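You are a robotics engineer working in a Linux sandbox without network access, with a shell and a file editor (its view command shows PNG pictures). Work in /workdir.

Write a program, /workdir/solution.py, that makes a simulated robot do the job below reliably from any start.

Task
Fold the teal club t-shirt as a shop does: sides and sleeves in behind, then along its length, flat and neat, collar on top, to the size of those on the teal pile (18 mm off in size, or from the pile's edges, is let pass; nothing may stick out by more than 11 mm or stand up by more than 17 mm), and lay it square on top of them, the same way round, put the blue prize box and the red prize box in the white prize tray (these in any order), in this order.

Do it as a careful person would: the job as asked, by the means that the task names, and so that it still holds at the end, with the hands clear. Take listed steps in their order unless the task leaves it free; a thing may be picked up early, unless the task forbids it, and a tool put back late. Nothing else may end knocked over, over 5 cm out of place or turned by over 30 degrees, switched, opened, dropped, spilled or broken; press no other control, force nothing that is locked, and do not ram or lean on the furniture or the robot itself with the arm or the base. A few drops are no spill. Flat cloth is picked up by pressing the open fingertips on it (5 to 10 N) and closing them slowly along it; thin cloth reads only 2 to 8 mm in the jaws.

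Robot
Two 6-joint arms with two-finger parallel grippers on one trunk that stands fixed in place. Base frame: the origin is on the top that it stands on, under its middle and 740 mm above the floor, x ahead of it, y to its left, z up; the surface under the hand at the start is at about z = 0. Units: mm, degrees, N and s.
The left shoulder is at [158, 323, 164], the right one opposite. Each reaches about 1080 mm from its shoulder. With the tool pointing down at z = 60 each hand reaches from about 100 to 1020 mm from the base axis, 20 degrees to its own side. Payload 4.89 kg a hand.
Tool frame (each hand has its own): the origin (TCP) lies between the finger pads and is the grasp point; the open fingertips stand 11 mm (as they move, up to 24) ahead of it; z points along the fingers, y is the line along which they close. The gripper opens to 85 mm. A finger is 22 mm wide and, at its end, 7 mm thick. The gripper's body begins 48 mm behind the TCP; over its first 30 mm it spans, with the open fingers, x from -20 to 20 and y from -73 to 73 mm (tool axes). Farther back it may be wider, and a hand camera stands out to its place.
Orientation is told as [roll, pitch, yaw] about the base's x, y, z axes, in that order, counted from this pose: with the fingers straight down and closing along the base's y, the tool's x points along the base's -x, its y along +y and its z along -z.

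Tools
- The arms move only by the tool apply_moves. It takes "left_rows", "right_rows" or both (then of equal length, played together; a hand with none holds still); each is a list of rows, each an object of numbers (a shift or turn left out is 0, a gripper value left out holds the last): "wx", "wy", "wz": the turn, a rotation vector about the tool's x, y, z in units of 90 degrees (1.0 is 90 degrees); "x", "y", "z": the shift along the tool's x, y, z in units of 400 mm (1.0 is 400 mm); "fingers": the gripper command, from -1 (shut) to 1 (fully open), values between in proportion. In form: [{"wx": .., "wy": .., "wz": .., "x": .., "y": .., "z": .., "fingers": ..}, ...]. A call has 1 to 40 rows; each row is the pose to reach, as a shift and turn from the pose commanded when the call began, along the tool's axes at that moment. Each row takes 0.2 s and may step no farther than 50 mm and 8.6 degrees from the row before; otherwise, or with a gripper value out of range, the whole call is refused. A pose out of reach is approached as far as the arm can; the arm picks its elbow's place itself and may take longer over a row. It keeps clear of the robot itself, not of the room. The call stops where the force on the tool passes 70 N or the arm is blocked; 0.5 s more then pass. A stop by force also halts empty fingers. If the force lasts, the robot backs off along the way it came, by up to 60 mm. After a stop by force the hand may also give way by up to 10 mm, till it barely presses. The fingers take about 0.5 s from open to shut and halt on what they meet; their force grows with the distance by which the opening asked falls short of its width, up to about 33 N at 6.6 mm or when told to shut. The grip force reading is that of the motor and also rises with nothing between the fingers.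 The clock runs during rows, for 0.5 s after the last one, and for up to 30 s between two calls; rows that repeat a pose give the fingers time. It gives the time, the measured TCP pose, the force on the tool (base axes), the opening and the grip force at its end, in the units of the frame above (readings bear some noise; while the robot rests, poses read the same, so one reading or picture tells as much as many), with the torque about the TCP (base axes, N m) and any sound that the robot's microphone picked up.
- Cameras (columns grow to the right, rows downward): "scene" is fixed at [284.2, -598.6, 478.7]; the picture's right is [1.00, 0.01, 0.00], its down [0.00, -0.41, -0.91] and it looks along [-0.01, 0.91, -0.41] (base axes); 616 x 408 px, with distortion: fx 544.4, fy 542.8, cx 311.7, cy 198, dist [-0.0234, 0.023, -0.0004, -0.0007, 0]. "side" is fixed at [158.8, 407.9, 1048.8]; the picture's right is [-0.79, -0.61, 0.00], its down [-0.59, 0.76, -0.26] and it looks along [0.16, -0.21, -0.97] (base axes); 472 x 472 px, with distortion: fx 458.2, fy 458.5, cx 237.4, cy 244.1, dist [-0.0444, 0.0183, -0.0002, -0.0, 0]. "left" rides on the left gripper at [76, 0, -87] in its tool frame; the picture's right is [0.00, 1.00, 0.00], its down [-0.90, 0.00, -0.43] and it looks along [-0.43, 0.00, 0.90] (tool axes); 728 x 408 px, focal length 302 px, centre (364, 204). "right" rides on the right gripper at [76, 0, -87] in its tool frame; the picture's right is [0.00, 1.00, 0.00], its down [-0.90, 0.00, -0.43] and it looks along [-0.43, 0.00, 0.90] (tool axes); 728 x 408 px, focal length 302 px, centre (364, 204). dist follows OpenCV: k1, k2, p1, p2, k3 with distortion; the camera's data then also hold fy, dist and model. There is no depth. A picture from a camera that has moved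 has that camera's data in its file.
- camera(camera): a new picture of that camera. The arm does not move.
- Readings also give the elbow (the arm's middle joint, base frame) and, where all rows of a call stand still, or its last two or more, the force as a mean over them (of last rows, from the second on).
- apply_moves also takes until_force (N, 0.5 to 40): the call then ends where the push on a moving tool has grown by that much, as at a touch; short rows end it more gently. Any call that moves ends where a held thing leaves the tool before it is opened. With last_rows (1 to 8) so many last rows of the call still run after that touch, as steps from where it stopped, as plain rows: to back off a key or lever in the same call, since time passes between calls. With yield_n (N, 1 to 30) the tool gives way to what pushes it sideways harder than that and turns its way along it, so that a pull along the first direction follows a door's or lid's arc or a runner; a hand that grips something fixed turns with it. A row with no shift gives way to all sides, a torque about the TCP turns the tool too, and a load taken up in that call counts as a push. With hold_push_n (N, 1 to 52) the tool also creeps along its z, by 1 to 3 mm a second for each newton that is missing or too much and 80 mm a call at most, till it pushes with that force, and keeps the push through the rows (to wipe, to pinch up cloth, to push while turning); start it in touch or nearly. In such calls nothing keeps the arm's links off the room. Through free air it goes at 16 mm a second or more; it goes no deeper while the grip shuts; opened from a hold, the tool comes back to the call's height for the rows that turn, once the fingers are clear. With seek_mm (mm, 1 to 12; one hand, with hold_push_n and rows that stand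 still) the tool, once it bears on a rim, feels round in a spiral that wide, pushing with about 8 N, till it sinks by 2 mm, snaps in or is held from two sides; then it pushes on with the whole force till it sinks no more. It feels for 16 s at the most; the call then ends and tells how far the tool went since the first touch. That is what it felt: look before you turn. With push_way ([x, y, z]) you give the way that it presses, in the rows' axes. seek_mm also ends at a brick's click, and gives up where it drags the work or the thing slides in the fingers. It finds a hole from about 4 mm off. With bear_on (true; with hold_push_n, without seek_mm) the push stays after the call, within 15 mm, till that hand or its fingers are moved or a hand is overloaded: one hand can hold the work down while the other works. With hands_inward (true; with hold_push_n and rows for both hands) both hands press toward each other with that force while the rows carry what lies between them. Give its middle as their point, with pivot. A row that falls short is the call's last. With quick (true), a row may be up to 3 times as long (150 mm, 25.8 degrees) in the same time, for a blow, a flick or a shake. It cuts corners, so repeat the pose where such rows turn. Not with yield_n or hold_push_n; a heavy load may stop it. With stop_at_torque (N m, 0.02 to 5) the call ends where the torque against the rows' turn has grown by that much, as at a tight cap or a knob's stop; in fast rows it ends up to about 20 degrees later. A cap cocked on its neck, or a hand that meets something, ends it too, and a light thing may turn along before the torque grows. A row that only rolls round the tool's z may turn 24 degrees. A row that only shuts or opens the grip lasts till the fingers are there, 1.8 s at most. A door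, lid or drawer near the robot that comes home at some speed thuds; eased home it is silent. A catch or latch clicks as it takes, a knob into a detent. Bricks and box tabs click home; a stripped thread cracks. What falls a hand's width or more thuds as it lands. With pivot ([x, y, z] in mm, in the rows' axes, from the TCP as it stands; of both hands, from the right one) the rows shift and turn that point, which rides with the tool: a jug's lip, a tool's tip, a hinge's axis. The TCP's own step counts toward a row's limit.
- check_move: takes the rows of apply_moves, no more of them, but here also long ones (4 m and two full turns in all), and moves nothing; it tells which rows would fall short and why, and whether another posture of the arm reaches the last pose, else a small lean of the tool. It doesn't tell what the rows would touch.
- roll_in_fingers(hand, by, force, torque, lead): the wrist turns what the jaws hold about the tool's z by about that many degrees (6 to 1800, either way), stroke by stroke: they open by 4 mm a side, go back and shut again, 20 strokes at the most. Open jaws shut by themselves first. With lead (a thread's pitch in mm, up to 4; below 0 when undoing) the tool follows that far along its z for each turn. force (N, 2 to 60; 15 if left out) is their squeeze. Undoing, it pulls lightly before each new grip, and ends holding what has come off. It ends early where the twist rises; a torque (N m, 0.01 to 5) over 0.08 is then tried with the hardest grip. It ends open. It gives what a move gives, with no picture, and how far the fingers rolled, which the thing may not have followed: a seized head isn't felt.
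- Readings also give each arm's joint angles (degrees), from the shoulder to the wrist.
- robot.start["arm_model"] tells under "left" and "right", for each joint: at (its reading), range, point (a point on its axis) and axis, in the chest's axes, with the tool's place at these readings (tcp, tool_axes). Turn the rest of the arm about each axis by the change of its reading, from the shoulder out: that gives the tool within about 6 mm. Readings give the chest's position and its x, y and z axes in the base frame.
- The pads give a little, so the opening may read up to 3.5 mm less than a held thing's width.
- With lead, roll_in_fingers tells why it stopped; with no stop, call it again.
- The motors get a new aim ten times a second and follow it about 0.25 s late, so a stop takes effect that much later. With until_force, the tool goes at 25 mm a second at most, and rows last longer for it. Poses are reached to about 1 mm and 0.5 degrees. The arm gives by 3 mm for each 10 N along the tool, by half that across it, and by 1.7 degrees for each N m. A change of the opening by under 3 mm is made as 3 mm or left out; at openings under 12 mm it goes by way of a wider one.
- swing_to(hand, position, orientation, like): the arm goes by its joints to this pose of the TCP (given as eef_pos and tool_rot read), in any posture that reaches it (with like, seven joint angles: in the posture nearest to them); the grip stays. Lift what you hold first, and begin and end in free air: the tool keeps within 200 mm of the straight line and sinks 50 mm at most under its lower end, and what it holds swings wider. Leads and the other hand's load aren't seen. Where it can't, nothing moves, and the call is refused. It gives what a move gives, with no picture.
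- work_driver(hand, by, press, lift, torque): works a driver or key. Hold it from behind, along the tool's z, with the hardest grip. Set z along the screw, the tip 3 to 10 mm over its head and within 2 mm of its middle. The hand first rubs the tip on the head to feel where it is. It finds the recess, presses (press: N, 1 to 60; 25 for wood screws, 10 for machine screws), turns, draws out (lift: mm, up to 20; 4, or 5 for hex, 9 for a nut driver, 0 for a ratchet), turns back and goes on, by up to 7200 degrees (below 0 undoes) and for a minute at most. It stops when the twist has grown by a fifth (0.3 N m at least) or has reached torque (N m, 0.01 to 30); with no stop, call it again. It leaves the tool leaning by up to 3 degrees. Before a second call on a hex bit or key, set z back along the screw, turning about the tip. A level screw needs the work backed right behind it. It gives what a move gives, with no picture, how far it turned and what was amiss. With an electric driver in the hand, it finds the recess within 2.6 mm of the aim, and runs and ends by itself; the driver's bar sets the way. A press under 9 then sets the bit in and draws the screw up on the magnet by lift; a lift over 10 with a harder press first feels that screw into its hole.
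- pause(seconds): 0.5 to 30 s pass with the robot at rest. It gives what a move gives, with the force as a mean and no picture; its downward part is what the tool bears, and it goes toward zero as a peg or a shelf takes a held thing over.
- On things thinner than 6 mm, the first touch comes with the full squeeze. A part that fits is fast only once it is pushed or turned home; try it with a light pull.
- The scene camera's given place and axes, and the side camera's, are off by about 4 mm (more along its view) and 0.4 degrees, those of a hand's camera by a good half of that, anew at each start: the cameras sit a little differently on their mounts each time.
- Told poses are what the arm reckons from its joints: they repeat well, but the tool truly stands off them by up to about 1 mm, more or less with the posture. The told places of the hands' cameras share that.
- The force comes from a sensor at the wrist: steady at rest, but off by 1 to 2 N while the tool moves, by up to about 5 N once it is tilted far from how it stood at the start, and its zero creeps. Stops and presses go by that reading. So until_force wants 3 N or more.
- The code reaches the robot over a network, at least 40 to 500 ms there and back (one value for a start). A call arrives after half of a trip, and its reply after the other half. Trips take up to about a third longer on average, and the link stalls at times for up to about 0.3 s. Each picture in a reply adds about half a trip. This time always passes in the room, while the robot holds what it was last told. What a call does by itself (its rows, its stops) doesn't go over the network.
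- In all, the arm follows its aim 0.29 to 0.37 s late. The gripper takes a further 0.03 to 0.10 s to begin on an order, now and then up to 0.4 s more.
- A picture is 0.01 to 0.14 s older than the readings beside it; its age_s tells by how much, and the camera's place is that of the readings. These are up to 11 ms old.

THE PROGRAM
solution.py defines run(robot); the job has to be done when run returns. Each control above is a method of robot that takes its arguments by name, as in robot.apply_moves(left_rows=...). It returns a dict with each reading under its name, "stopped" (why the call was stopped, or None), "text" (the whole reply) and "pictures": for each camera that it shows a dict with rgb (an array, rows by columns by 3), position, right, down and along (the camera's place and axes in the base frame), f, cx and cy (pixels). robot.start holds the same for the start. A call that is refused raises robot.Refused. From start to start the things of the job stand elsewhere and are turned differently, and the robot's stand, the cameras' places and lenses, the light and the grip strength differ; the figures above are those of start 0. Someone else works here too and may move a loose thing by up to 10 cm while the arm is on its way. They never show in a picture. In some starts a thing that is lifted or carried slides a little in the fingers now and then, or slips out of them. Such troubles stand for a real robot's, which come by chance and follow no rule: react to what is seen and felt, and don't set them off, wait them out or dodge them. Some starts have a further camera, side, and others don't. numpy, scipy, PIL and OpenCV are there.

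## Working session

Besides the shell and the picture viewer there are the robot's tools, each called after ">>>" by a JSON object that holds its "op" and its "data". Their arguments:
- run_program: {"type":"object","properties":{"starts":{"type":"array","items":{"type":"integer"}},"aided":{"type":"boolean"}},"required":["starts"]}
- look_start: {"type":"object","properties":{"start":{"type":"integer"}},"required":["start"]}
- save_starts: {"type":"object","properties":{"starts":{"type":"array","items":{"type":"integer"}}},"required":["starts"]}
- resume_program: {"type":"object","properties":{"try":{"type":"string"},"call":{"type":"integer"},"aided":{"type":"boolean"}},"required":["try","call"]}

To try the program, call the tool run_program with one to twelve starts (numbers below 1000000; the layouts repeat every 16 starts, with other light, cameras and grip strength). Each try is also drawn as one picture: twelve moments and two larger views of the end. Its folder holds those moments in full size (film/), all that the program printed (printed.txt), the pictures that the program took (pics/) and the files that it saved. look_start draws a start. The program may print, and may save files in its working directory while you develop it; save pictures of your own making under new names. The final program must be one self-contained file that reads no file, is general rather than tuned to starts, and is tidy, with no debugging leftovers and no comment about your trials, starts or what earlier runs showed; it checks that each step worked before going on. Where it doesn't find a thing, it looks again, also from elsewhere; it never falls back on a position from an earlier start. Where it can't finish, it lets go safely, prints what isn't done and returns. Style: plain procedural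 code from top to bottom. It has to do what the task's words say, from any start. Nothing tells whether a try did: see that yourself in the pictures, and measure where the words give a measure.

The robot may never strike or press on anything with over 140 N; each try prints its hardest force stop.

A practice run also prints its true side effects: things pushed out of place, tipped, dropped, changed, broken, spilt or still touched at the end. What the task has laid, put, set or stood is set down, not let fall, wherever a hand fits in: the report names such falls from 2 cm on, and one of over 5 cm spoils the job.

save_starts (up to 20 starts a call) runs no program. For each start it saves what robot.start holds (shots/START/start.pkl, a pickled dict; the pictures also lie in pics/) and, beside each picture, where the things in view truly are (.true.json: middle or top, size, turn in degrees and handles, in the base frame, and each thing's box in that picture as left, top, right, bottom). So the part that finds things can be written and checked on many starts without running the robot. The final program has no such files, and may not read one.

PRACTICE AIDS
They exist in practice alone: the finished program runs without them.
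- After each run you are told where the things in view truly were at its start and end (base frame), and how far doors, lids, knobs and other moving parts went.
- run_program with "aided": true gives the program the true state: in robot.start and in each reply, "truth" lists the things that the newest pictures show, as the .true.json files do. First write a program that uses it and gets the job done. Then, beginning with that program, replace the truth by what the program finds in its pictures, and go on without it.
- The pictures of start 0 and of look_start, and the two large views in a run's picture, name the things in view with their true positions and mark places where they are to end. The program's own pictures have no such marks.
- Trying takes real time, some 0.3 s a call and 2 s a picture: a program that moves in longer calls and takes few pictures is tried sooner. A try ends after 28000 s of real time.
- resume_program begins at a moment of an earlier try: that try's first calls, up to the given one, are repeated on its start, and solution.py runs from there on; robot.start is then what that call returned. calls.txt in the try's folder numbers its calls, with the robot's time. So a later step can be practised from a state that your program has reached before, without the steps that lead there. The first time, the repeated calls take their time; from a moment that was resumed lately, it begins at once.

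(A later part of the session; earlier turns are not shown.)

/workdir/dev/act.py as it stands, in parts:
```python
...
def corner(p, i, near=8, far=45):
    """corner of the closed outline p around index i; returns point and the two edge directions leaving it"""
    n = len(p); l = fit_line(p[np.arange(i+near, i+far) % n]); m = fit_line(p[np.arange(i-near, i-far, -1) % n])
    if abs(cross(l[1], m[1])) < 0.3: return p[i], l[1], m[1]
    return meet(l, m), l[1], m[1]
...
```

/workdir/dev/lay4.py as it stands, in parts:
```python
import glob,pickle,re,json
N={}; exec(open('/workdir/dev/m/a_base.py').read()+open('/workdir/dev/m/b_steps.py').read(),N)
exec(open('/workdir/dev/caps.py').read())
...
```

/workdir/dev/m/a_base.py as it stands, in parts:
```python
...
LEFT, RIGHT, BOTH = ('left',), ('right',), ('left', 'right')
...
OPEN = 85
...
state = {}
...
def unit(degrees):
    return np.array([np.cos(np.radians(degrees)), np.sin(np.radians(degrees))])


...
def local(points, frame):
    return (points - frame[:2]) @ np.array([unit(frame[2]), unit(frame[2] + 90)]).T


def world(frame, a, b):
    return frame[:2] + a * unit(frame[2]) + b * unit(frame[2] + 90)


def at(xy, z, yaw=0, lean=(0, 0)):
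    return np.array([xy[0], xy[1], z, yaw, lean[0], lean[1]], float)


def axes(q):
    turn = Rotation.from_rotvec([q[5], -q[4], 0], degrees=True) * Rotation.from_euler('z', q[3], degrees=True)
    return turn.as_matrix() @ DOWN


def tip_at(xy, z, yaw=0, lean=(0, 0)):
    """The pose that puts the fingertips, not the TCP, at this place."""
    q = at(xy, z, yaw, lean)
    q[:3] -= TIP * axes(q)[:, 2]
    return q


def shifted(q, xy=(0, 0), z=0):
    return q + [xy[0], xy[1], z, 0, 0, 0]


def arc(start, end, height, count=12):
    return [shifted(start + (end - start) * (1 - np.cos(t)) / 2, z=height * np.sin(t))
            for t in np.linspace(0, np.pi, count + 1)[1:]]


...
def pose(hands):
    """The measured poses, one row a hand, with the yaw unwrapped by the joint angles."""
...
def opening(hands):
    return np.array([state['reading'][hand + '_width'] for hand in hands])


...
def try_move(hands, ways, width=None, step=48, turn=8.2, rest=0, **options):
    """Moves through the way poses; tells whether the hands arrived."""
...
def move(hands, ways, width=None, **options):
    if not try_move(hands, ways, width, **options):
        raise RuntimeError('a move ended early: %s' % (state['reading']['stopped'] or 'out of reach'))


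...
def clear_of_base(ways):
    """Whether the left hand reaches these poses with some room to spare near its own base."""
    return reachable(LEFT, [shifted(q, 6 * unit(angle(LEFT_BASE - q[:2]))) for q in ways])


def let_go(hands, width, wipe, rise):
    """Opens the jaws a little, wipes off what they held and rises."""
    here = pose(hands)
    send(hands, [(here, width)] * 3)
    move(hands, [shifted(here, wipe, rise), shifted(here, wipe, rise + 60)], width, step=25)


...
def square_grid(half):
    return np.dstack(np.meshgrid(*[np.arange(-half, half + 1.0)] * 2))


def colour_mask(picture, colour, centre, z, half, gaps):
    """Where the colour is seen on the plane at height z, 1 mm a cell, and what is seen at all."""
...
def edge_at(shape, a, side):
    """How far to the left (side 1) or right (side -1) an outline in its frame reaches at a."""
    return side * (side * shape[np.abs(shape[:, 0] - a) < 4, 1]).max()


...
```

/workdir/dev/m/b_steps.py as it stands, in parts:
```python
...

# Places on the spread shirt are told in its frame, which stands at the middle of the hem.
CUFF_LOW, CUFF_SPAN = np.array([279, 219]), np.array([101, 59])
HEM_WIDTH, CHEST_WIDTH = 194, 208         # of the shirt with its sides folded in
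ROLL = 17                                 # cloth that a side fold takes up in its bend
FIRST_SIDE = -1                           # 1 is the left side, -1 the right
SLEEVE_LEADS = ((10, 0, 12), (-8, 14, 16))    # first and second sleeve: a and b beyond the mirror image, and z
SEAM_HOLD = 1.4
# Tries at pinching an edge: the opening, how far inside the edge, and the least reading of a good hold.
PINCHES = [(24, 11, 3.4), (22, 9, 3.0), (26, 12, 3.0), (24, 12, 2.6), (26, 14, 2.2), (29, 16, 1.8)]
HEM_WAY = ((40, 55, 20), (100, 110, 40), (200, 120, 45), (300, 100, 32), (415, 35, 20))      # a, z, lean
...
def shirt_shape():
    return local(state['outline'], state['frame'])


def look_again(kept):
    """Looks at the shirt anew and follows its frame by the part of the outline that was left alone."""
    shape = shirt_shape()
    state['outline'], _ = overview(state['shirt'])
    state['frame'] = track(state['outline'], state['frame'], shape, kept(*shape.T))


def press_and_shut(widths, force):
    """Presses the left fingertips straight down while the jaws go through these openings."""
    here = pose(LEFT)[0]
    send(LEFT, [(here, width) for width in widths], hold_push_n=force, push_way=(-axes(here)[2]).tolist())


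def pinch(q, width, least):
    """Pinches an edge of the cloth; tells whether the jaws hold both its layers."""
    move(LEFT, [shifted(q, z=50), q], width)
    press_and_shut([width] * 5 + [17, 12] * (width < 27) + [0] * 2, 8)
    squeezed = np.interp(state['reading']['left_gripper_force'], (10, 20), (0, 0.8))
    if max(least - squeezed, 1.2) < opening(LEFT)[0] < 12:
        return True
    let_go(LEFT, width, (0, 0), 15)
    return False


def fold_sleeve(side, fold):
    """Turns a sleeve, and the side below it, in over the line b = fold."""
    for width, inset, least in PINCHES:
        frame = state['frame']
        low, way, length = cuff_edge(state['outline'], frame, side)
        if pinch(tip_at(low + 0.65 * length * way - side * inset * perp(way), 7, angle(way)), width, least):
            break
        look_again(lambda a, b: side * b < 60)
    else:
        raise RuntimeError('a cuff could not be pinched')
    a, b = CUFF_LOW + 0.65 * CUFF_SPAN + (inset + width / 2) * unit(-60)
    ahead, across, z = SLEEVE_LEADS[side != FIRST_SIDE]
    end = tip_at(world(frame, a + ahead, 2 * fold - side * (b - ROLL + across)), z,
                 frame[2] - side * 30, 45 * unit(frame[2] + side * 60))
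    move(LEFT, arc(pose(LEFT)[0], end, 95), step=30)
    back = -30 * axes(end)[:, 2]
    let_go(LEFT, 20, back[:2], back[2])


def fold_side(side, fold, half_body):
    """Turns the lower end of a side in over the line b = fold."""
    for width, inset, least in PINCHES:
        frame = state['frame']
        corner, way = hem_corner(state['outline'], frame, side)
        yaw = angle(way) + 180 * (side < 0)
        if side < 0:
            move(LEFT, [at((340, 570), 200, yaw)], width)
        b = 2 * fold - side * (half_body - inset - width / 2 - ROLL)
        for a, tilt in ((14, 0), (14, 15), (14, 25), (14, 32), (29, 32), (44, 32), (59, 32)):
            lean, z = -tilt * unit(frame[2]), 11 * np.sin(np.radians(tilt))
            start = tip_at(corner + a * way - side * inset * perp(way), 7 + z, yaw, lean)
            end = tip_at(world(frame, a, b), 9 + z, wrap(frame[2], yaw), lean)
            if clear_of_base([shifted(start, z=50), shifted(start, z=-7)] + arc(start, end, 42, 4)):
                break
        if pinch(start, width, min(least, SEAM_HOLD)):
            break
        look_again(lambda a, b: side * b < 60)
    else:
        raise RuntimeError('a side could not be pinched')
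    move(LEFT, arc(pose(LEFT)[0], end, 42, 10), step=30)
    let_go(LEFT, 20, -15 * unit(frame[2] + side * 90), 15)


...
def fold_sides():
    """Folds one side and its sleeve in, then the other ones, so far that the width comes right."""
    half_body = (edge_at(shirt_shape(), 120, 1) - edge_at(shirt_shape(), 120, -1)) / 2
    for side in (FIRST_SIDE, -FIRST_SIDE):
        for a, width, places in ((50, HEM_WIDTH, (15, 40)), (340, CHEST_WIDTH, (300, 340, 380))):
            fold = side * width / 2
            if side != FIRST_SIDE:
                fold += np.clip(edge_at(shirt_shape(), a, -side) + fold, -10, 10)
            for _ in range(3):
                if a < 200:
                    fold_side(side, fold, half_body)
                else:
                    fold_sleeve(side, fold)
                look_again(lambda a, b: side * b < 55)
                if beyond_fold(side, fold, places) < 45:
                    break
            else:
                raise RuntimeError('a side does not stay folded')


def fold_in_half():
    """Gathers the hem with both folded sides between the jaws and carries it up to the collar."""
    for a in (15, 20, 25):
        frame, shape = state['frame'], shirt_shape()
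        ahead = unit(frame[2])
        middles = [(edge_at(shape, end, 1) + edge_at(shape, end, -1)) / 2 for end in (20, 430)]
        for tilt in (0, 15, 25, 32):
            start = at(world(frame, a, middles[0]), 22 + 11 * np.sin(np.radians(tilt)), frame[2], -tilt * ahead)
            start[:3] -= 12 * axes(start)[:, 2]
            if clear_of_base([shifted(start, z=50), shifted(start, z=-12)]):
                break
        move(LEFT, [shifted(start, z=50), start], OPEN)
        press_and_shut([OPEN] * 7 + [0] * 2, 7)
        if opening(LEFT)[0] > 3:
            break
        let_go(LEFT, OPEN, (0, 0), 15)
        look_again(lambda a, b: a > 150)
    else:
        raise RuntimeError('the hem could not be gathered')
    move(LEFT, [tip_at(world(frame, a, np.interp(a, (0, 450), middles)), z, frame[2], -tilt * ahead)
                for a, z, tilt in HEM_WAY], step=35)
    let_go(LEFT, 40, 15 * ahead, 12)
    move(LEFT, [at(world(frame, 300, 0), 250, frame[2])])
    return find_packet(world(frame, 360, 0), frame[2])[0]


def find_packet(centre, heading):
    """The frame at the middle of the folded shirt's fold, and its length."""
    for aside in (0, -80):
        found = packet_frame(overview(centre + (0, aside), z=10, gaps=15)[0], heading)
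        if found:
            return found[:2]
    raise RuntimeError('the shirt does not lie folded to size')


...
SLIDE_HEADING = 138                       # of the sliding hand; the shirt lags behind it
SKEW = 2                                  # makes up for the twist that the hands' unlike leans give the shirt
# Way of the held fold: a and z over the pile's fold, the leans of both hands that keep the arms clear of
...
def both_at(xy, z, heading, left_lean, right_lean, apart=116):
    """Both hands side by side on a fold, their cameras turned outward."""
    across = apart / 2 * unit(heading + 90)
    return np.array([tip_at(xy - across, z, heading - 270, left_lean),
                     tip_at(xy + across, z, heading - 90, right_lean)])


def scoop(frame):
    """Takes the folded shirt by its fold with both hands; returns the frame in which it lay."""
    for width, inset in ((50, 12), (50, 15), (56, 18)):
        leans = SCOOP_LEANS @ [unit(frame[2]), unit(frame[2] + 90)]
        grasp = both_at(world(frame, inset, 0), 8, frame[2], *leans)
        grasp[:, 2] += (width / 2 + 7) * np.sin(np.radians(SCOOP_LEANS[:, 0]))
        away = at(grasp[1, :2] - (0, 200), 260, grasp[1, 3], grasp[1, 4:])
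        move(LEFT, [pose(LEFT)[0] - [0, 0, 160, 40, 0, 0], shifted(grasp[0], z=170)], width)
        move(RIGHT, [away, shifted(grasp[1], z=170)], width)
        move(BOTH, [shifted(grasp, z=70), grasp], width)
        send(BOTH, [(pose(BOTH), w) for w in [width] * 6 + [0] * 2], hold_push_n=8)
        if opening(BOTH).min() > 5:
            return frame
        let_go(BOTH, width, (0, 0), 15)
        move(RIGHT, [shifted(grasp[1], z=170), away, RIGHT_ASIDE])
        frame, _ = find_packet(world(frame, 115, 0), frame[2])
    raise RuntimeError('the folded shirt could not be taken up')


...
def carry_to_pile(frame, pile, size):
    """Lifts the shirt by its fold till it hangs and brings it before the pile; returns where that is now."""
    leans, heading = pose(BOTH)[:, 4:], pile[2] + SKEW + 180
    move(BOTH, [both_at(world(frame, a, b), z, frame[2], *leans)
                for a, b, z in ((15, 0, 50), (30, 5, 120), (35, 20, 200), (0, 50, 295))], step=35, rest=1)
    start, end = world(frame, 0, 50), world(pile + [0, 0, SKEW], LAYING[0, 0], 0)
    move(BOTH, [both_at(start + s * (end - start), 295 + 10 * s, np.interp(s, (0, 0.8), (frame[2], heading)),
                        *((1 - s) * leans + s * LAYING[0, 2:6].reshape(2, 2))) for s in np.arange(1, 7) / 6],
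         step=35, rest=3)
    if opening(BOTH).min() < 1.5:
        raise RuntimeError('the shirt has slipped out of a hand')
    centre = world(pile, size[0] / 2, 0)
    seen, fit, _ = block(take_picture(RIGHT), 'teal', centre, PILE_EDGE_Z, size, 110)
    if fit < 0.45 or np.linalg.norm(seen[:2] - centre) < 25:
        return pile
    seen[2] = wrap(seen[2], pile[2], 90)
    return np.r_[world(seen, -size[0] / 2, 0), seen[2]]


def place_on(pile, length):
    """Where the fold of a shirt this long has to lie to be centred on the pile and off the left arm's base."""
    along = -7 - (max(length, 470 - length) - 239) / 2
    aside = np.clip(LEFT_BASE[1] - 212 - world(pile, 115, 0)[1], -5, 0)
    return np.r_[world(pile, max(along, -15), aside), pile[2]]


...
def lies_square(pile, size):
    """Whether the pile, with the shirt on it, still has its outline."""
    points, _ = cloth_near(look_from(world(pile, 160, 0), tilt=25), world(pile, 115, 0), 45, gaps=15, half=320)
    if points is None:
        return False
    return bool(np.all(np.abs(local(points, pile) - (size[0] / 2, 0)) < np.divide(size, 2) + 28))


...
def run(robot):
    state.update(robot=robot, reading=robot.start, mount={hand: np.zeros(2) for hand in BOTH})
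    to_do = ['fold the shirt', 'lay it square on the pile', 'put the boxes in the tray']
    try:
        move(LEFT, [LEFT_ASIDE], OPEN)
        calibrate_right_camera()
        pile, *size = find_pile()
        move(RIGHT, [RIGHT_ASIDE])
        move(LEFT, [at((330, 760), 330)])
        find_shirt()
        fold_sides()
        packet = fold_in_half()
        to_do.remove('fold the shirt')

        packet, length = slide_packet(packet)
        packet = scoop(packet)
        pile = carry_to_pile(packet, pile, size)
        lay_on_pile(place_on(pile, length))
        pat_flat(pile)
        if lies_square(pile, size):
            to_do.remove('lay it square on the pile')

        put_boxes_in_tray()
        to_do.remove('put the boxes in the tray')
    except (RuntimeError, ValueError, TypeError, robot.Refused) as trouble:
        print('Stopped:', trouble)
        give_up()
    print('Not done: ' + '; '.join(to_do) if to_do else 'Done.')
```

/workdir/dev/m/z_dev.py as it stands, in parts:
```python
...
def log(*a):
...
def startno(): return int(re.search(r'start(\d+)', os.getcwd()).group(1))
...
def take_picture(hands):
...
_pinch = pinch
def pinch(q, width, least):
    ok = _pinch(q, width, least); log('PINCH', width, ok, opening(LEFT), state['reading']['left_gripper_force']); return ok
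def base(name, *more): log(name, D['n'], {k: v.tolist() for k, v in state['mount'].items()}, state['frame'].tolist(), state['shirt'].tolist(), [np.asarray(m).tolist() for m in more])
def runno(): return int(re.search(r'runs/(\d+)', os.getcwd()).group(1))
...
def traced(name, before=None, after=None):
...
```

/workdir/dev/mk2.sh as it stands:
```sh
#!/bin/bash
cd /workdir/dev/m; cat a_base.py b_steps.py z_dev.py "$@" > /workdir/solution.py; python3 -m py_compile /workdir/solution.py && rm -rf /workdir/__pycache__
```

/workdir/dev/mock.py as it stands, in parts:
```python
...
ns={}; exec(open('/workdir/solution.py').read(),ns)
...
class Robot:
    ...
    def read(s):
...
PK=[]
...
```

```bash
cd /workdir; cp dev/m/b_steps.py dev/m/b_steps_033.txt; python3 - <<'E'
p='dev/m/b_steps.py'; s=open(p).read()
def rep(a,b):
    global s
    assert s.count(a)==1,(s.count(a),a); s=s.replace(a,b)
rep("HEM_WIDTH, CHEST_WIDTH = 194, 208 ","HEM_WIDTH, CHEST_WIDTH = 186, 202 ")
rep("""FIRST_SIDE = -1                           # 1 is the left side, -1 the right
SLEEVE_LEADS = ((10, 0, 12), (-8, 14, 16))    # first and second sleeve: a and b beyond the mirror image, and z
SEAM_HOLD = 1.4
""","""SLEEVE_LEADS = {-1: (-5, 2, 12), 1: (-4, 14, 16)}     # a and b beyond a cuff's mirror image, and z
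""")
rep("# Places on the spread shirt are told in its frame, which stands at the middle of the hem.\n",
    "# Places on the spread shirt are told in its frame, which stands at the middle of the hem.\n# Side -1, the right one, is folded first, then side 1.\n")
rep('''def pinch(q, width, least):
    """Pinches an edge of the cloth; tells whether the jaws hold both its layers."""
''','''def tighten():
    """Shuts the left jaws once more if they have come to rest on the cloth with hardly any force."""
    if state['reading']['left_gripper_force'] < 6:
        press_and_shut([opening(LEFT)[0] + 4.5, 0, 0], 8)


def pinch(q, width, least):
    """Pinches an edge of the cloth; tells whether the jaws hold it well."""
''')
rep("""opening(LEFT)[0] < 12:
        return True
""","""opening(LEFT)[0] < 12:
        tighten()
    if 1.2 < opening(LEFT)[0] < 12 and XXX:
        return True
""")
rep("""    if max(least - squeezed, 1.2) < opening(LEFT)[0] < 12:
        tighten()
    if 1.2 < opening(LEFT)[0] < 12 and XXX:
        return True
""","""    if max(least - squeezed, 1.2) < opening(LEFT)[0] < 12:
        tighten()
        if opening(LEFT)[0] > 1.2:
            return True
""")
rep("SLEEVE_LEADS[side != FIRST_SIDE]","SLEEVE_LEADS[side]")
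rep("    move(LEFT, arc(pose(LEFT)[0], end, 95), step=30)\n","    try_move(LEFT, arc(pose(LEFT)[0], end, 95), step=30)\n")
rep('''def fold_side(side, fold, half_body):
''','''def hem_width(frame):
    """How wide the hem is, seen by the hand that holds its left corner."""
    centre = world(frame, 20, 0)
    mask, _ = colour_mask(take_picture(LEFT), 'teal', centre, 5, 150, 1)
    a, b = local(square_grid(150)[mask > 0] + centre, frame).T
    return np.ptp(np.percentile(b[a < 25], (0.2, 99.8))) if np.any(a < 25) else 0


def fold_side(side, fold, half_body):
''')
rep("min(least, SEAM_HOLD)","min(least, 1.8)")
rep("""    move(LEFT, arc(pose(LEFT)[0], end, 42, 10), step=30)
""","""    if try_move(LEFT, arc(pose(LEFT)[0], end, 42, 10), step=30) and side > 0:
        spare = min(hem_width(frame) - HEM_WIDTH - 8, 22)
        if spare > 4:
            try_move(LEFT, arc(end, shifted(end, 2 * spare * unit(frame[2] - 90)), 8, 4), step=30)
""")
rep("for side in (FIRST_SIDE, -FIRST_SIDE):","for side in (-1, 1):")
rep("if side != FIRST_SIDE:","if side > 0:")
a=s.index("def fold_in_half"); b=s.index("def find_packet")
s=s[:a]+'''def fold_in_half():
    """Gathers the hem with both folded sides between the jaws and carries it up to the collar."""
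    for inset, least in ((15, 5), (20, 4.5), (25, 3), (25, 3)):
        frame, shape = state['frame'], shirt_shape()
        ahead, hem = unit(frame[2]), np.percentile(shape[:, 0], 4)
        middles = [(edge_at(shape, a, 1) + edge_at(shape, a, -1)) / 2 for a in (hem + 20, 430)]
        for tilt in (0, 15, 25, 32):
            start = at(world(frame, hem + inset, middles[0]), 22 + 11 * np.sin(np.radians(tilt)),
                       frame[2], -tilt * ahead)
            start[:3] -= 12 * axes(start)[:, 2]
            if clear_of_base([shifted(start, z=50), shifted(start, z=-12)]):
                break
        move(LEFT, [shifted(start, z=50), start], OPEN)
        press_and_shut([OPEN] * 7 + [0] * 2, 7)
        if opening(LEFT)[0] > least:
            tighten()
            try_move(LEFT, [tip_at(world(frame, a, np.interp(a, (0, 450), middles)), z, frame[2], -tilt * ahead)
                            for a, z, tilt in HEM_WAY if a > hem + inset], step=35)
            let_go(LEFT, 40, 15 * ahead, 12)
            move(LEFT, [at(world(frame, 300, 0), 250, frame[2])])
        else:
            let_go(LEFT, OPEN, (0, 0), 15)
        look_again(lambda a, b: a > 300)
        if shirt_shape()[:, 0].min() > 150:
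            return find_packet(world(frame, 360, 0), frame[2])[0]
    raise RuntimeError('the hem could not be carried to the collar')


'''+s[b:]
rep('''        if opening(BOTH).min() > 5:
            return frame
        let_go(BOTH, width, (0, 0), 15)
''','''        held = pose(BOTH)
        if opening(BOTH).min() > 5:
            lifts = [both_at(world(frame, a, b), z, frame[2], *held[:, 4:]) for a, b, z in LIFTING[:2]]
            if try_move(BOTH, lifts, step=35) and opening(BOTH).min() > 1.5:
                return frame
            move(BOTH, [shifted(held, z=12)], step=25)
        let_go(BOTH, width, (0, 0), 15)
''')
rep('''"""Takes the folded shirt by its fold with both hands; returns the frame in which it lay."""''','''"""Takes the folded shirt by its fold with both hands and raises it; returns the frame in which it lay."""''')
rep('''    move(BOTH, [both_at(world(frame, a, b), z, frame[2], *leans)
                for a, b, z in ((15, 0, 50), (30, 5, 120), (35, 20, 200), (0, 50, 295))], step=35, rest=1)
''','''    move(BOTH, [both_at(world(frame, a, b), z, frame[2], *leans) for a, b, z in LIFTING[2:]], step=35, rest=1)
''')
rep("SKEW = 2 ","LIFTING = ((15, 0, 50), (30, 5, 120), (35, 20, 200), (0, 50, 295))      # a, b and z of the held fold\nSKEW = 2 ")
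rep("def place_on(pile, length):","def place_on(pile, size, length):")
rep("along = -7 - (max(length, 470 - length) - 239) / 2","along = (size[0] - max(length, 470 - length)) / 2 - 4")
rep("place_on(pile, length))","place_on(pile, size, length))")
rep("np.divide(size, 2) + 28","np.divide(size, 2) + (24, 20)")
open(p,'w').write(s)
p='dev/m/z_dev.py'; s=open(p).read()
s+="""traced('hem_width', after=lambda o, f: log('HEMW', o))
traced('tighten', before=lambda: log('TIGHT0', opening(LEFT), state['reading']['left_gripper_force']))
"""
open(p,'w').write(s)
E
cat > dev/m/x4.py <<'E'
_run = run
def run(robot):
    k = startno() % 16
    if k % 2: SLEEVE_LEADS[1] = (-10, 14, 16)
    log('VARIANT', SLEEVE_LEADS)
    _run(robot)
E
bash dev/mk2.sh x4.py; cat dev/mock.py | head -60; for d in runs/03[23]_*; do grep -B1 ^SCOOP $d/log.txt | grep -o "g=[0-9.]*" | xargs; done | paste -s
```

```text
# dry run of solution.py against a kinematic stand-in that renders from saved pictures' geometry: catches coding errors only
import sys,os,pickle,numpy as np,cv2,glob
from scipy.spatial.transform import Rotation as R
os.makedirs('/tmp/mock_start%s'%sys.argv[1],exist_ok=True); os.chdir('/tmp/mock_start%s'%sys.argv[1]); open('log.txt','w')
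ns={}; exec(open('/workdir/solution.py').read(),ns)
DOWN=np.diag([-1.,1,-1])
class Robot:
    Refused=KeyError
    def __init__(s):
        s.start=pickle.load(open('/workdir/shots/0/start.pkl','rb')); s.p={h:np.array(s.start[h+'_eef_pos'],float) for h in('left','right')}; s.R={h:DOWN.copy() for h in s.p}; s.w={h:85 for h in s.p}; s.yaw={h:0 for h in s.p}; s.t=0
    def read(s):
        r=dict(stopped=None,text='',clock=s.t)
        for h in s.p:
            e=R.from_matrix(s.R[h]@DOWN).as_euler('xyz',degrees=True); r[h+'_eef_pos']=s.p[h].tolist(); r[h+'_tool_rot']=e.tolist(); r[h+'_width']=s.w[h]; r[h+'_ft_force']=[0,0,0]; r[h+'_gripper_force']=0
            r[h+'_joint angles']=[0]*6+[s.yaw[h]*(1 if h=='left' else -1)]
        return r
    def apply_moves(s,left_rows=None,right_rows=None,**kw):
        for h,rows in(('left',left_rows),('right',right_rows)):
            if not rows: continue
            assert len(rows)<=40; p0,R0=s.p[h].copy(),s.R[h].copy()
            for r in rows:
                p=p0+R0@np.array([r['x'],r['y'],r['z']])*400; M=R0@R.from_rotvec(np.array([r['wx'],r['wy'],r['wz']])*90,degrees=True).as_matrix()
                d=R.from_matrix(M@s.R[h].T); assert np.linalg.norm(p-s.p[h])<=50 and np.degrees(d.magnitude())<=8.6,(h,np.linalg.norm(p-s.p[h]),np.degrees(d.magnitude()))
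                s.yaw[h]+=d.as_rotvec(degrees=True)[2]; s.p[h]=p; s.R[h]=M; s.t+=0.2/(1+bool(left_rows and right_rows))
                if 'fingers' in r: s.w[h]=max((r['fingers']+1)*42.5,(7.2 if left_rows and right_rows else 3.6) if h=='left' or left_rows else 49)
        return s.read()
    def check_move(s,**kw): return dict(text='every row is in reach')
    def camera(s,camera):
        h=camera if camera in s.p else 'right'; M=s.R[h]; pic=dict(position=s.p[h]+M@[76,0,-87],right=M@[0,1,0],down=M@[-.902,0,-.431],along=M@[-.431,0,.902],f=301.5,cx=364,cy=204)
        im=np.zeros((408,728,3),'u1'); im[:]=(190,145,97)
        def poly(P,z,c):
            uv=ns['project'](pic,np.array(P,float),z)
            if np.abs(uv).max()<1e4: cv2.fillPoly(im,[(uv*8).astype('i4')],c,cv2.LINE_AA,3)
        def rect(x,y,a,b,t): return [ns['world'](np.array([x,y,t]),i*a/2,j*b/2) for i,j in((1,1),(1,-1),(-1,-1),(-1,1))]
        half=[(0,180),(296,180),(279,219),(378,280),(452,151),(495,57),(484,0)]
        if not PK: poly(np.array(half+[(a,-b) for a,b in half[::-1]])+[189,625],3,(60,110,100))
        else: poly(rect(*PK),10,(60,110,100))
        poly(rect(84,201,233,206,-3),22,(60,110,100)); poly(rect(310,220,170,110,90),30,(190,175,160)); poly(rect(432,4,53,53,-105),20,(50,70,120)); poly(rect(351,26,53,53,-105),20,(190,50,40))
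        pic['rgb']=im; return dict(pictures={camera:pic},truth=[dict(name='folded',centre=[84,201,31],yaw=-93)])
PK=[]
if not os.environ.get('RAW'):
    ns['beyond_fold']=lambda *a:0; fp=ns['find_packet']
    def find_packet(c,h): PK[:]=[c[0],c[1],230,206,h]; return fp(c,h)
    ns['find_packet']=find_packet
ns['run'](Robot()); os.system('grep -v "^\\[" log.txt | cut -c1-200 | tail -%s'%(sys.argv[2] if len(sys.argv)>2 else 60))
g=30.6 g=15.4	g=21.8 g=8.5	g=10.6 g=16.4	g=20.5 g=25.0	g=10.7 g=25.5	g=18.5 g=12.4	g=24.9 g=26.8	g=30.6 g=23.3	g=16.5 g=18.5	g=21.8 g=20.1	g=24.1 g=13.2	g=25.4 g=23.1	g=16.7 g=14.5	g=20.8 g=23.6	g=40.5 g=22.4	g=28.4 g=24.8	g=20.9 g=17.6	g=33.6 g=19.1		g=25.4 g=22.2	g=17.9 g=19.4	g=41.7 g=41.6	g=28.2 g=37.4	g=21.7 g=34.9
```

```bash
cd /workdir; python3 - <<'E'
p='dev/mock.py'; s=open(p).read()
s=s.replace("    ns['find_packet']=find_packet\n","    ns['find_packet']=find_packet; lg=ns['let_go']\n    def let_go(h,w,*a):\n        if w==40: PK[:]=[560,625,230,206,0]\n        return lg(h,w,*a)\n    ns['let_go']=let_go\n")
s=s.replace("(7.2 if left_rows and right_rows else 3.6)","(7.2 if left_rows and right_rows or s.w[h]>50 or s.w[h]==7.2 else 3.6)")
open(p,'w').write(s)
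E
python3 dev/mock.py 0 70 | cut -c1-150 | grep -v "^PIC"
```

```text
TIGHT0 [3.6] 0
PINCH 24 True [3.6] 0
SHAPE [190.1 625.2  -0. ] 15:180/-181 60:181/-180 120:181/-181 180:181/-181 240:181/-181 300:235/-235 360:272/-272 420:199/-211 450:159/-158 a -2..495
TIGHT0 [3.6] 0
PINCH 24 True [3.6] 0
SHAPE [190.1 625.2  -0. ] 15:180/-181 60:181/-180 120:181/-181 180:181/-181 240:181/-181 300:235/-235 360:272/-272 420:199/-211 450:159/-158 a -2..495
TIGHT0 [3.6] 0
PINCH 24 True [3.6] 0
HEMW 288.9926719524177
SHAPE [190.1 625.2  -0. ] 15:180/-181 60:181/-180 120:181/-181 180:181/-181 240:181/-181 300:235/-235 360:272/-272 420:199/-211 450:159/-158 a -2..495
TIGHT0 [3.6] 0
PINCH 24 True [3.6] 0
SHAPE [190.1 625.2  -0. ] 15:180/-181 60:181/-180 120:181/-181 180:181/-181 240:181/-181 300:235/-235 360:272/-272 420:199/-211 450:159/-158 a -2..495
BASE1 68 {'left': [0.07648482466519374, -0.45788608638015765], 'right': [0.0, 0.0]} [190.13468468683823, 625.2496267466935, -0.04966911875306084] [448
STRIP 15:180/-181 60:181/-180 120:181/-181 180:181/-181 240:181/-181 300:235/-235 360:272/-272 420:199/-211 450:159/-158 a -2..495
TIGHT0 [7.2] 0
SHAPE [190.8 628.1  -0.7] 300:105/-105 360:106/-104 420:107/-103 450:107/-103 a 252..490
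PACKET [4.34134549e+02 6.24937547e+02 7.33148120e-15] 231.00000000000003 208.00000000000006
BASE2 81 {'left': [0.07648482466519374, -0.45788608638015765], 'right': [0.0, 0.0]} [190.7524614497278, 628.1198996630857, -0.7087835054424519] [448.6
PACKET [582.82455903 307.87014458 123.20172694] 232.72917203713715 208.27933910260774
BASE3 87 {'left': [0.07648482466519374, -0.45788608638015765], 'right': [0.0, 0.0]} [190.7524614497278, 628.1198996630857, -0.7087835054424519] [448.6
SCOOP [7.2 7.2]
CARRY [-32.34555196 206.96869112  -2.98126884] [7.2 7.2]
TOP released None
BASE4 108 {'left': [0.07648482466519374, -0.45788608638015765], 'right': [0.0, 0.0]} [190.7524614497278, 628.1198996630857, -0.7087835054424519] [448.
END None
ENDp None
SQUARE True
FAIL Traceback (most recent call last):
  File "<string>", line 817, in run
  File "<string>", line 777, in put_boxes_in_tray
RuntimeError: the boxes could not be put in the tray

Stopped: the boxes could not be put in the tray
Not done: put the boxes in the tray
```

>>> {"op": "run_program", "data": {"starts": [188,189,190,191,192,193,194,195,196,197,198,199], "aided": true}}

```text
start 188: the program ran to its end; ended at 339 s after 169 calls; force stops 0; side effects: none; picture: runs/035_start188/film.png
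truly, at the start (base frame, mm): teal club t-shirt middle [430.0, 664.0, 2.0], its own corners (two of the hem, then the upper outer ends) [[169.0, 483.0, 2.0], [172.0, 848.0, 3.0], [559.0, 937.0, 3.0], [555.0, 389.0, 3.0]], the middle of its top edge [654.0, 662.0, 2.0], 100% lying open; blue prize box middle [348.0, 63.0, 20.0], turned -17.0 degrees; prize tray top [310.0, 224.0, 4.0], turned -87.0 degrees; red prize box middle [323.0, -17.0, 20.0], turned -17.0 degrees; prize board middle [336.0, 23.0, 4.0], turned -17.0 degrees; white prize tray middle [310.0, 224.0, 18.0], turned -87.0 degrees
truly, at the end (base frame, mm): teal club t-shirt middle [65.0, 212.0, 52.0], its own corners (two of the hem, then the upper outer ends) [[180.0, 300.0, 48.0], [188.0, 165.0, 50.0], [94.0, 264.0, 50.0], [98.0, 175.0, 59.0]], the middle of its top edge [191.0, 206.0, 44.0], 28% lying open; blue prize box middle [306.0, 267.0, 16.0], turned 3.0 degrees; prize tray top [310.0, 224.0, 4.0], turned -87.0 degrees; red prize box middle [311.0, 187.0, 16.0], turned 4.0 degrees; prize board middle [336.0, 23.0, 4.0], turned -17.0 degrees; white prize tray middle [310.0, 224.0, 18.0], turned -87.0 degrees; folded club t-shirt middle [81.0, 218.0, 31.0], turned -88.0 degrees; folded club t-shirt middle [91.0, 224.0, 10.0], turned -90.0 degrees
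Done.

start 189: the program ran to its end; ended at 330 s after 173 calls; force stops 0; side effects: none; picture: runs/035_start189/film.png
truly, at the start (base frame, mm): teal club t-shirt middle [449.0, 625.0, 2.0], its own corners (two of the hem, then the upper outer ends) [[189.0, 443.0, 2.0], [189.0, 807.0, 3.0], [576.0, 900.0, 3.0], [576.0, 350.0, 3.0]], the middle of its top edge [673.0, 625.0, 2.0], 100% lying open; blue prize box middle [406.0, 3.0, 20.0], turned -120.0 degrees; prize tray top [310.0, 220.0, 4.0], turned -90.0 degrees; red prize box middle [333.0, 45.0, 20.0], turned -120.0 degrees; prize board middle [370.0, 24.0, 4.0], turned -120.0 degrees; white prize tray middle [310.0, 220.0, 18.0], turned -90.0 degrees
truly, at the end (base frame, mm): teal club t-shirt middle [80.0, 210.0, 53.0], its own corners (two of the hem, then the upper outer ends) [[203.0, 300.0, 48.0], [187.0, 152.0, 48.0], [118.0, 255.0, 48.0], [124.0, 165.0, 66.0]], the middle of its top edge [203.0, 193.0, 42.0], 29% lying open; blue prize box middle [311.0, 262.0, 16.0], turned 0.0 degrees; prize tray top [310.0, 220.0, 4.0], turned -90.0 degrees; red prize box middle [311.0, 181.0, 16.0], turned -90.0 degrees; white prize tray middle [310.0, 220.0, 18.0], turned -90.0 degrees; prize board middle [370.0, 24.0, 4.0], turned -120.0 degrees; folded club t-shirt middle [86.0, 206.0, 31.0], turned -92.0 degrees; folded club t-shirt middle [95.0, 208.0, 10.0], turned -94.0 degrees
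Done.

start 190: the program ran to its end; ended at 375 s after 179 calls; force stops 0; side effects: none; picture: runs/035_start190/film.png
truly, at the start (base frame, mm): teal club t-shirt middle [426.0, 652.0, 2.0], its own corners (two of the hem, then the upper outer ends) [[161.0, 478.0, 2.0], [172.0, 842.0, 3.0], [561.0, 922.0, 3.0], [544.0, 373.0, 3.0]], the middle of its top edge [650.0, 645.0, 2.0], 100% lying open; blue prize box middle [415.0, 7.0, 20.0], turned -126.0 degrees; prize tray top [311.0, 218.0, 4.0], turned -91.0 degrees; red prize box middle [347.0, 57.0, 20.0], turned -126.0 degrees; prize board middle [381.0, 32.0, 4.0], turned -126.0 degrees; white prize tray middle [311.0, 218.0, 18.0], turned -91.0 degrees
truly, at the end (base frame, mm): teal club t-shirt middle [76.0, 208.0, 52.0], its own corners (two of the hem, then the upper outer ends) [[186.0, 286.0, 52.0], [187.0, 145.0, 46.0], [130.0, 259.0, 53.0], [111.0, 161.0, 56.0]], the middle of its top edge [202.0, 209.0, 43.0], 28% lying open; blue prize box middle [312.0, 260.0, 16.0], turned 0.0 degrees; prize tray top [311.0, 218.0, 4.0], turned -91.0 degrees; red prize box middle [311.0, 183.0, 16.0], turned -90.0 degrees; white prize tray middle [311.0, 218.0, 18.0], turned -91.0 degrees; prize board middle [381.0, 32.0, 4.0], turned -126.0 degrees; folded club t-shirt middle [86.0, 206.0, 31.0], turned -92.0 degrees; folded club t-shirt middle [95.0, 207.0, 10.0], turned -94.0 degrees
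Done.

start 191: the program ran to its end; ended at 346 s after 174 calls; force stops 0; side effects: none; picture: runs/035_start191/film.png
truly, at the start (base frame, mm): teal club t-shirt middle [449.0, 625.0, 2.0], its own corners (two of the hem, then the upper outer ends) [[189.0, 443.0, 2.0], [189.0, 807.0, 3.0], [576.0, 900.0, 3.0], [576.0, 350.0, 3.0]], the middle of its top edge [673.0, 625.0, 2.0], 100% lying open; blue prize box middle [401.0, -3.0, 20.0], turned -132.0 degrees; prize tray top [315.0, 226.0, 4.0], turned -87.0 degrees; red prize box middle [338.0, 53.0, 20.0], turned -132.0 degrees; prize board middle [369.0, 25.0, 4.0], turned -132.0 degrees; white prize tray middle [315.0, 226.0, 18.0], turned -87.0 degrees
truly, at the end (base frame, mm): teal club t-shirt middle [69.0, 198.0, 54.0], its own corners (two of the hem, then the upper outer ends) [[191.0, 253.0, 50.0], [181.0, 164.0, 51.0], [101.0, 244.0, 52.0], [105.0, 159.0, 62.0]], the middle of its top edge [192.0, 189.0, 46.0], 28% lying open; blue prize box middle [310.0, 269.0, 16.0], turned 5.0 degrees; prize tray top [315.0, 226.0, 4.0], turned -87.0 degrees; red prize box middle [317.0, 187.0, 16.0], turned 6.0 degrees; prize board middle [369.0, 25.0, 4.0], turned -132.0 degrees; white prize tray middle [315.0, 226.0, 18.0], turned -87.0 degrees; folded club t-shirt middle [79.0, 199.0, 31.0], turned -90.0 degrees; folded club t-shirt middle [88.0, 202.0, 10.0], turned -93.0 degrees
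Done.

start 192: the program ran to its end; ended at 349 s after 173 calls; force stops 0; side effects: none; picture: runs/035_start192/film.png
truly, at the start (base frame, mm): teal club t-shirt middle [449.0, 625.0, 2.0], its own corners (two of the hem, then the upper outer ends) [[189.0, 443.0, 2.0], [189.0, 807.0, 3.0], [576.0, 900.0, 3.0], [576.0, 350.0, 3.0]], the middle of its top edge [673.0, 625.0, 2.0], 100% lying open; blue prize box middle [432.0, 4.0, 20.0], turned -105.0 degrees; prize tray top [310.0, 220.0, 4.0], turned -90.0 degrees; red prize box middle [351.0, 26.0, 20.0], turned -105.0 degrees; prize board middle [391.0, 15.0, 4.0], turned -105.0 degrees; white prize tray middle [310.0, 220.0, 18.0], turned -90.0 degrees
truly, at the end (base frame, mm): teal club t-shirt middle [71.0, 201.0, 52.0], its own corners (two of the hem, then the upper outer ends) [[198.0, 242.0, 51.0], [193.0, 141.0, 53.0], [110.0, 246.0, 52.0], [91.0, 155.0, 56.0]], the middle of its top edge [191.0, 187.0, 49.0], 28% lying open; blue prize box middle [310.0, 260.0, 16.0], turned 1.0 degrees; prize tray top [310.0, 220.0, 4.0], turned -90.0 degrees; red prize box middle [312.0, 184.0, 16.0], turned -89.0 degrees; white prize tray middle [310.0, 220.0, 18.0], turned -90.0 degrees; folded club t-shirt middle [84.0, 201.0, 31.0], turned -93.0 degrees; prize board middle [391.0, 15.0, 4.0], turned -105.0 degrees; folded club t-shirt middle [93.0, 201.0, 10.0], turned -96.0 degrees
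Done.

start 193: the program ran to its end; ended at 399 s after 187 calls; force stops 0; side effects: none; picture: runs/035_start193/film.png
truly, at the start (base frame, mm): teal club t-shirt middle [430.0, 640.0, 2.0], its own corners (two of the hem, then the upper outer ends) [[167.0, 462.0, 2.0], [173.0, 826.0, 3.0], [561.0, 912.0, 3.0], [553.0, 363.0, 3.0]], the middle of its top edge [654.0, 636.0, 2.0], 100% lying open; blue prize box middle [359.0, 18.0, 20.0], turned 87.0 degrees; prize tray top [315.0, 223.0, 4.0], turned -94.0 degrees; red prize box middle [443.0, 13.0, 20.0], turned 87.0 degrees; prize board middle [401.0, 16.0, 4.0], turned 87.0 degrees; white prize tray middle [315.0, 223.0, 18.0], turned -94.0 degrees
truly, at the end (base frame, mm): teal club t-shirt middle [72.0, 192.0, 52.0], its own corners (two of the hem, then the upper outer ends) [[146.0, 329.0, 42.0], [175.0, 165.0, 47.0], [124.0, 241.0, 53.0], [111.0, 152.0, 64.0]], the middle of its top edge [204.0, 196.0, 43.0], 30% lying open; blue prize box middle [316.0, 265.0, 16.0], turned 177.0 degrees; prize tray top [315.0, 223.0, 4.0], turned -94.0 degrees; red prize box middle [312.0, 185.0, 16.0], turned 87.0 degrees; white prize tray middle [315.0, 223.0, 18.0], turned -94.0 degrees; folded club t-shirt middle [87.0, 190.0, 31.0], turned -87.0 degrees; prize board middle [401.0, 16.0, 4.0], turned 87.0 degrees; folded club t-shirt middle [97.0, 196.0, 10.0], turned -90.0 degrees
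Not done: lay it square on the pile

start 194: the program ran to its end; ended at 324 s after 170 calls; force stops 0; side effects: none; picture: runs/035_start194/film.png
truly, at the start (base frame, mm): teal club t-shirt middle [473.0, 638.0, 2.0], its own corners (two of the hem, then the upper outer ends) [[214.0, 454.0, 2.0], [212.0, 819.0, 3.0], [598.0, 913.0, 3.0], [601.0, 364.0, 3.0]], the middle of its top edge [697.0, 639.0, 2.0], 100% lying open; blue prize box middle [357.0, 60.0, 20.0], turned -90.0 degrees; prize tray top [315.0, 233.0, 4.0], turned -92.0 degrees; red prize box middle [273.0, 60.0, 20.0], turned -90.0 degrees; prize board middle [315.0, 60.0, 4.0], turned -90.0 degrees; white prize tray middle [315.0, 233.0, 18.0], turned -92.0 degrees; folded club t-shirt middle [80.0, 193.0, 31.0], turned -92.0 degrees
truly, at the end (base frame, mm): teal club t-shirt middle [69.0, 194.0, 52.0], its own corners (two of the hem, then the upper outer ends) [[174.0, 280.0, 44.0], [188.0, 147.0, 48.0], [114.0, 246.0, 58.0], [86.0, 150.0, 57.0]], the middle of its top edge [196.0, 187.0, 43.0], 28% lying open; blue prize box middle [314.0, 275.0, 16.0], turned -1.0 degrees; prize tray top [315.0, 233.0, 4.0], turned -92.0 degrees; red prize box middle [313.0, 196.0, 16.0], turned -91.0 degrees; prize board middle [315.0, 60.0, 4.0], turned -90.0 degrees; white prize tray middle [315.0, 233.0, 18.0], turned -92.0 degrees; folded club t-shirt middle [80.0, 193.0, 31.0], turned -92.0 degrees; folded club t-shirt middle [89.0, 195.0, 10.0], turned -94.0 degrees
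Done.

start 195: the program ran to its end; ended at 389 s after 188 calls; force stops 0; side effects: none; picture: runs/035_start195/film.png
truly, at the start (base frame, mm): teal club t-shirt middle [478.0, 647.0, 2.0], its own corners (two of the hem, then the upper outer ends) [[216.0, 467.0, 2.0], [220.0, 832.0, 3.0], [608.0, 920.0, 3.0], [602.0, 371.0, 3.0]], the middle of its top edge [702.0, 645.0, 2.0], 100% lying open; blue prize box middle [381.0, -31.0, 20.0], turned 168.0 degrees; prize tray top [310.0, 220.0, 4.0], turned -90.0 degrees; red prize box middle [398.0, 52.0, 20.0], turned 168.0 degrees; prize board middle [390.0, 11.0, 4.0], turned 168.0 degrees; white prize tray middle [310.0, 220.0, 18.0], turned -90.0 degrees
truly, at the end (base frame, mm): teal club t-shirt middle [78.0, 209.0, 52.0], its own corners (two of the hem, then the upper outer ends) [[178.0, 291.0, 45.0], [183.0, 165.0, 49.0], [101.0, 266.0, 51.0], [127.0, 161.0, 59.0]], the middle of its top edge [211.0, 197.0, 41.0], 29% lying open; blue prize box middle [310.0, 261.0, 16.0], turned 179.0 degrees; prize tray top [310.0, 220.0, 4.0], turned -90.0 degrees; red prize box middle [312.0, 182.0, 16.0], turned -179.0 degrees; white prize tray middle [310.0, 220.0, 18.0], turned -90.0 degrees; folded club t-shirt middle [88.0, 215.0, 31.0], turned -90.0 degrees; prize board middle [390.0, 11.0, 4.0], turned 168.0 degrees; folded club t-shirt middle [97.0, 219.0, 10.0], turned -92.0 degrees
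Done.

start 196: the program ran to its end; ended at 361 s after 172 calls; force stops 0; side effects: none; picture: runs/035_start196/film.png
truly, at the start (base frame, mm): teal club t-shirt middle [451.0, 640.0, 2.0], its own corners (two of the hem, then the upper outer ends) [[192.0, 456.0, 2.0], [190.0, 821.0, 2.0], [576.0, 915.0, 3.0], [579.0, 366.0, 3.0]], the middle of its top edge [675.0, 641.0, 2.0], 100% lying open; blue prize box middle [348.0, 14.0, 20.0], turned 117.0 degrees; prize tray top [314.0, 237.0, 4.0], turned -90.0 degrees; red prize box middle [423.0, 51.0, 20.0], turned 117.0 degrees; prize board middle [385.0, 32.0, 4.0], turned 117.0 degrees; white prize tray middle [314.0, 237.0, 18.0], turned -90.0 degrees
truly, at the end (base frame, mm): teal club t-shirt middle [71.0, 209.0, 53.0], its own corners (two of the hem, then the upper outer ends) [[192.0, 264.0, 47.0], [189.0, 142.0, 50.0], [93.0, 260.0, 51.0], [106.0, 163.0, 58.0]], the middle of its top edge [194.0, 199.0, 43.0], 27% lying open; blue prize box middle [313.0, 278.0, 16.0], turned -178.0 degrees; prize tray top [314.0, 237.0, 4.0], turned -90.0 degrees; red prize box middle [314.0, 201.0, 16.0], turned 90.0 degrees; prize board middle [386.0, 32.0, 4.0], turned 117.0 degrees; white prize tray middle [314.0, 237.0, 18.0], turned -90.0 degrees; folded club t-shirt middle [89.0, 214.0, 31.0], turned -89.0 degrees; folded club t-shirt middle [98.0, 218.0, 10.0], turned -91.0 degrees
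Done.

start 197: the program ran to its end; ended at 388 s after 173 calls; force stops 0; side effects: none; picture: runs/035_start197/film.png
truly, at the start (base frame, mm): teal club t-shirt middle [412.0, 650.0, 2.0], its own corners (two of the hem, then the upper outer ends) [[144.0, 479.0, 2.0], [161.0, 843.0, 3.0], [551.0, 918.0, 3.0], [526.0, 370.0, 3.0]], the middle of its top edge [636.0, 639.0, 2.0], 100% lying open; blue prize box middle [369.0, 58.0, 20.0], turned 28.0 degrees; prize tray top [309.0, 217.0, 4.0], turned -89.0 degrees; red prize box middle [409.0, -16.0, 20.0], turned 28.0 degrees; prize board middle [389.0, 21.0, 4.0], turned 28.0 degrees; white prize tray middle [309.0, 217.0, 18.0], turned -89.0 degrees; folded club t-shirt middle [86.0, 196.0, 31.0], turned -90.0 degrees; folded club t-shirt middle [95.0, 200.0, 10.0], turned -92.0 degrees
truly, at the end (base frame, mm): teal club t-shirt middle [64.0, 192.0, 52.0], its own corners (two of the hem, then the upper outer ends) [[194.0, 264.0, 49.0], [192.0, 144.0, 54.0], [68.0, 247.0, 52.0], [93.0, 142.0, 61.0]], the middle of its top edge [186.0, 173.0, 56.0], 28% lying open; blue prize box middle [309.0, 258.0, 16.0], turned 2.0 degrees; prize tray top [309.0, 217.0, 4.0], turned -89.0 degrees; red prize box middle [311.0, 178.0, 16.0], turned 3.0 degrees; white prize tray middle [309.0, 217.0, 18.0], turned -89.0 degrees; folded club t-shirt middle [86.0, 196.0, 31.0], turned -90.0 degrees; prize board middle [389.0, 21.0, 4.0], turned 28.0 degrees; folded club t-shirt middle [95.0, 200.0, 10.0], turned -92.0 degrees
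Not done: lay it square on the pile

start 198: the program ran to its end; ended at 343 s after 170 calls; force stops 0; side effects: none; picture: runs/035_start198/film.png
truly, at the start (base frame, mm): teal club t-shirt middle [460.0, 657.0, 2.0], its own corners (two of the hem, then the upper outer ends) [[204.0, 470.0, 2.0], [197.0, 834.0, 3.0], [582.0, 934.0, 3.0], [592.0, 385.0, 3.0]], the middle of its top edge [684.0, 661.0, 2.0], 100% lying open; blue prize box middle [418.0, 44.0, 20.0], turned -91.0 degrees; prize tray top [310.0, 220.0, 4.0], turned -90.0 degrees; red prize box middle [334.0, 45.0, 20.0], turned -91.0 degrees; prize board middle [376.0, 44.0, 4.0], turned -91.0 degrees; white prize tray middle [310.0, 220.0, 18.0], turned -90.0 degrees
truly, at the end (base frame, mm): teal club t-shirt middle [65.0, 201.0, 53.0], its own corners (two of the hem, then the upper outer ends) [[192.0, 246.0, 52.0], [194.0, 172.0, 49.0], [91.0, 260.0, 51.0], [88.0, 161.0, 59.0]], the middle of its top edge [184.0, 201.0, 56.0], 27% lying open; blue prize box middle [311.0, 261.0, 16.0], turned 1.0 degrees; prize tray top [310.0, 220.0, 4.0], turned -90.0 degrees; red prize box middle [311.0, 184.0, 16.0], turned -90.0 degrees; white prize tray middle [310.0, 220.0, 18.0], turned -90.0 degrees; prize board middle [376.0, 44.0, 4.0], turned -91.0 degrees; folded club t-shirt middle [85.0, 202.0, 31.0], turned -90.0 degrees; folded club t-shirt middle [94.0, 205.0, 10.0], turned -93.0 degrees
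Done.

start 199: the program ran to its end; ended at 390 s after 172 calls; force stops 0; side effects: none; picture: runs/035_start199/film.png
truly, at the start (base frame, mm): teal club t-shirt middle [403.0, 659.0, 2.0], its own corners (two of the hem, then the upper outer ends) [[139.0, 483.0, 2.0], [148.0, 847.0, 3.0], [537.0, 930.0, 3.0], [523.0, 381.0, 3.0]], the middle of its top edge [627.0, 653.0, 2.0], 100% lying open; blue prize box middle [344.0, 56.0, 20.0], turned -62.0 degrees; prize tray top [260.0, 220.0, 4.0], turned -90.0 degrees; red prize box middle [270.0, 16.0, 20.0], turned -62.0 degrees; prize board middle [307.0, 36.0, 4.0], turned -62.0 degrees; white prize tray middle [260.0, 220.0, 18.0], turned -90.0 degrees
truly, at the end (base frame, mm): teal club t-shirt middle [24.0, 173.0, 52.0], its own corners (two of the hem, then the upper outer ends) [[144.0, 257.0, 47.0], [135.0, 128.0, 49.0], [59.0, 221.0, 48.0], [61.0, 134.0, 58.0]], the middle of its top edge [153.0, 163.0, 42.0], 29% lying open; blue prize box middle [261.0, 265.0, 16.0], turned 0.0 degrees; prize tray top [260.0, 220.0, 4.0], turned -90.0 degrees; red prize box middle [261.0, 183.0, 16.0], turned -90.0 degrees; prize board middle [307.0, 36.0, 4.0], turned -62.0 degrees; white prize tray middle [260.0, 220.0, 18.0], turned -90.0 degrees; folded club t-shirt middle [32.0, 177.0, 31.0], turned -87.0 degrees; folded club t-shirt middle [42.0, 183.0, 10.0], turned -90.0 degrees
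Done.
```

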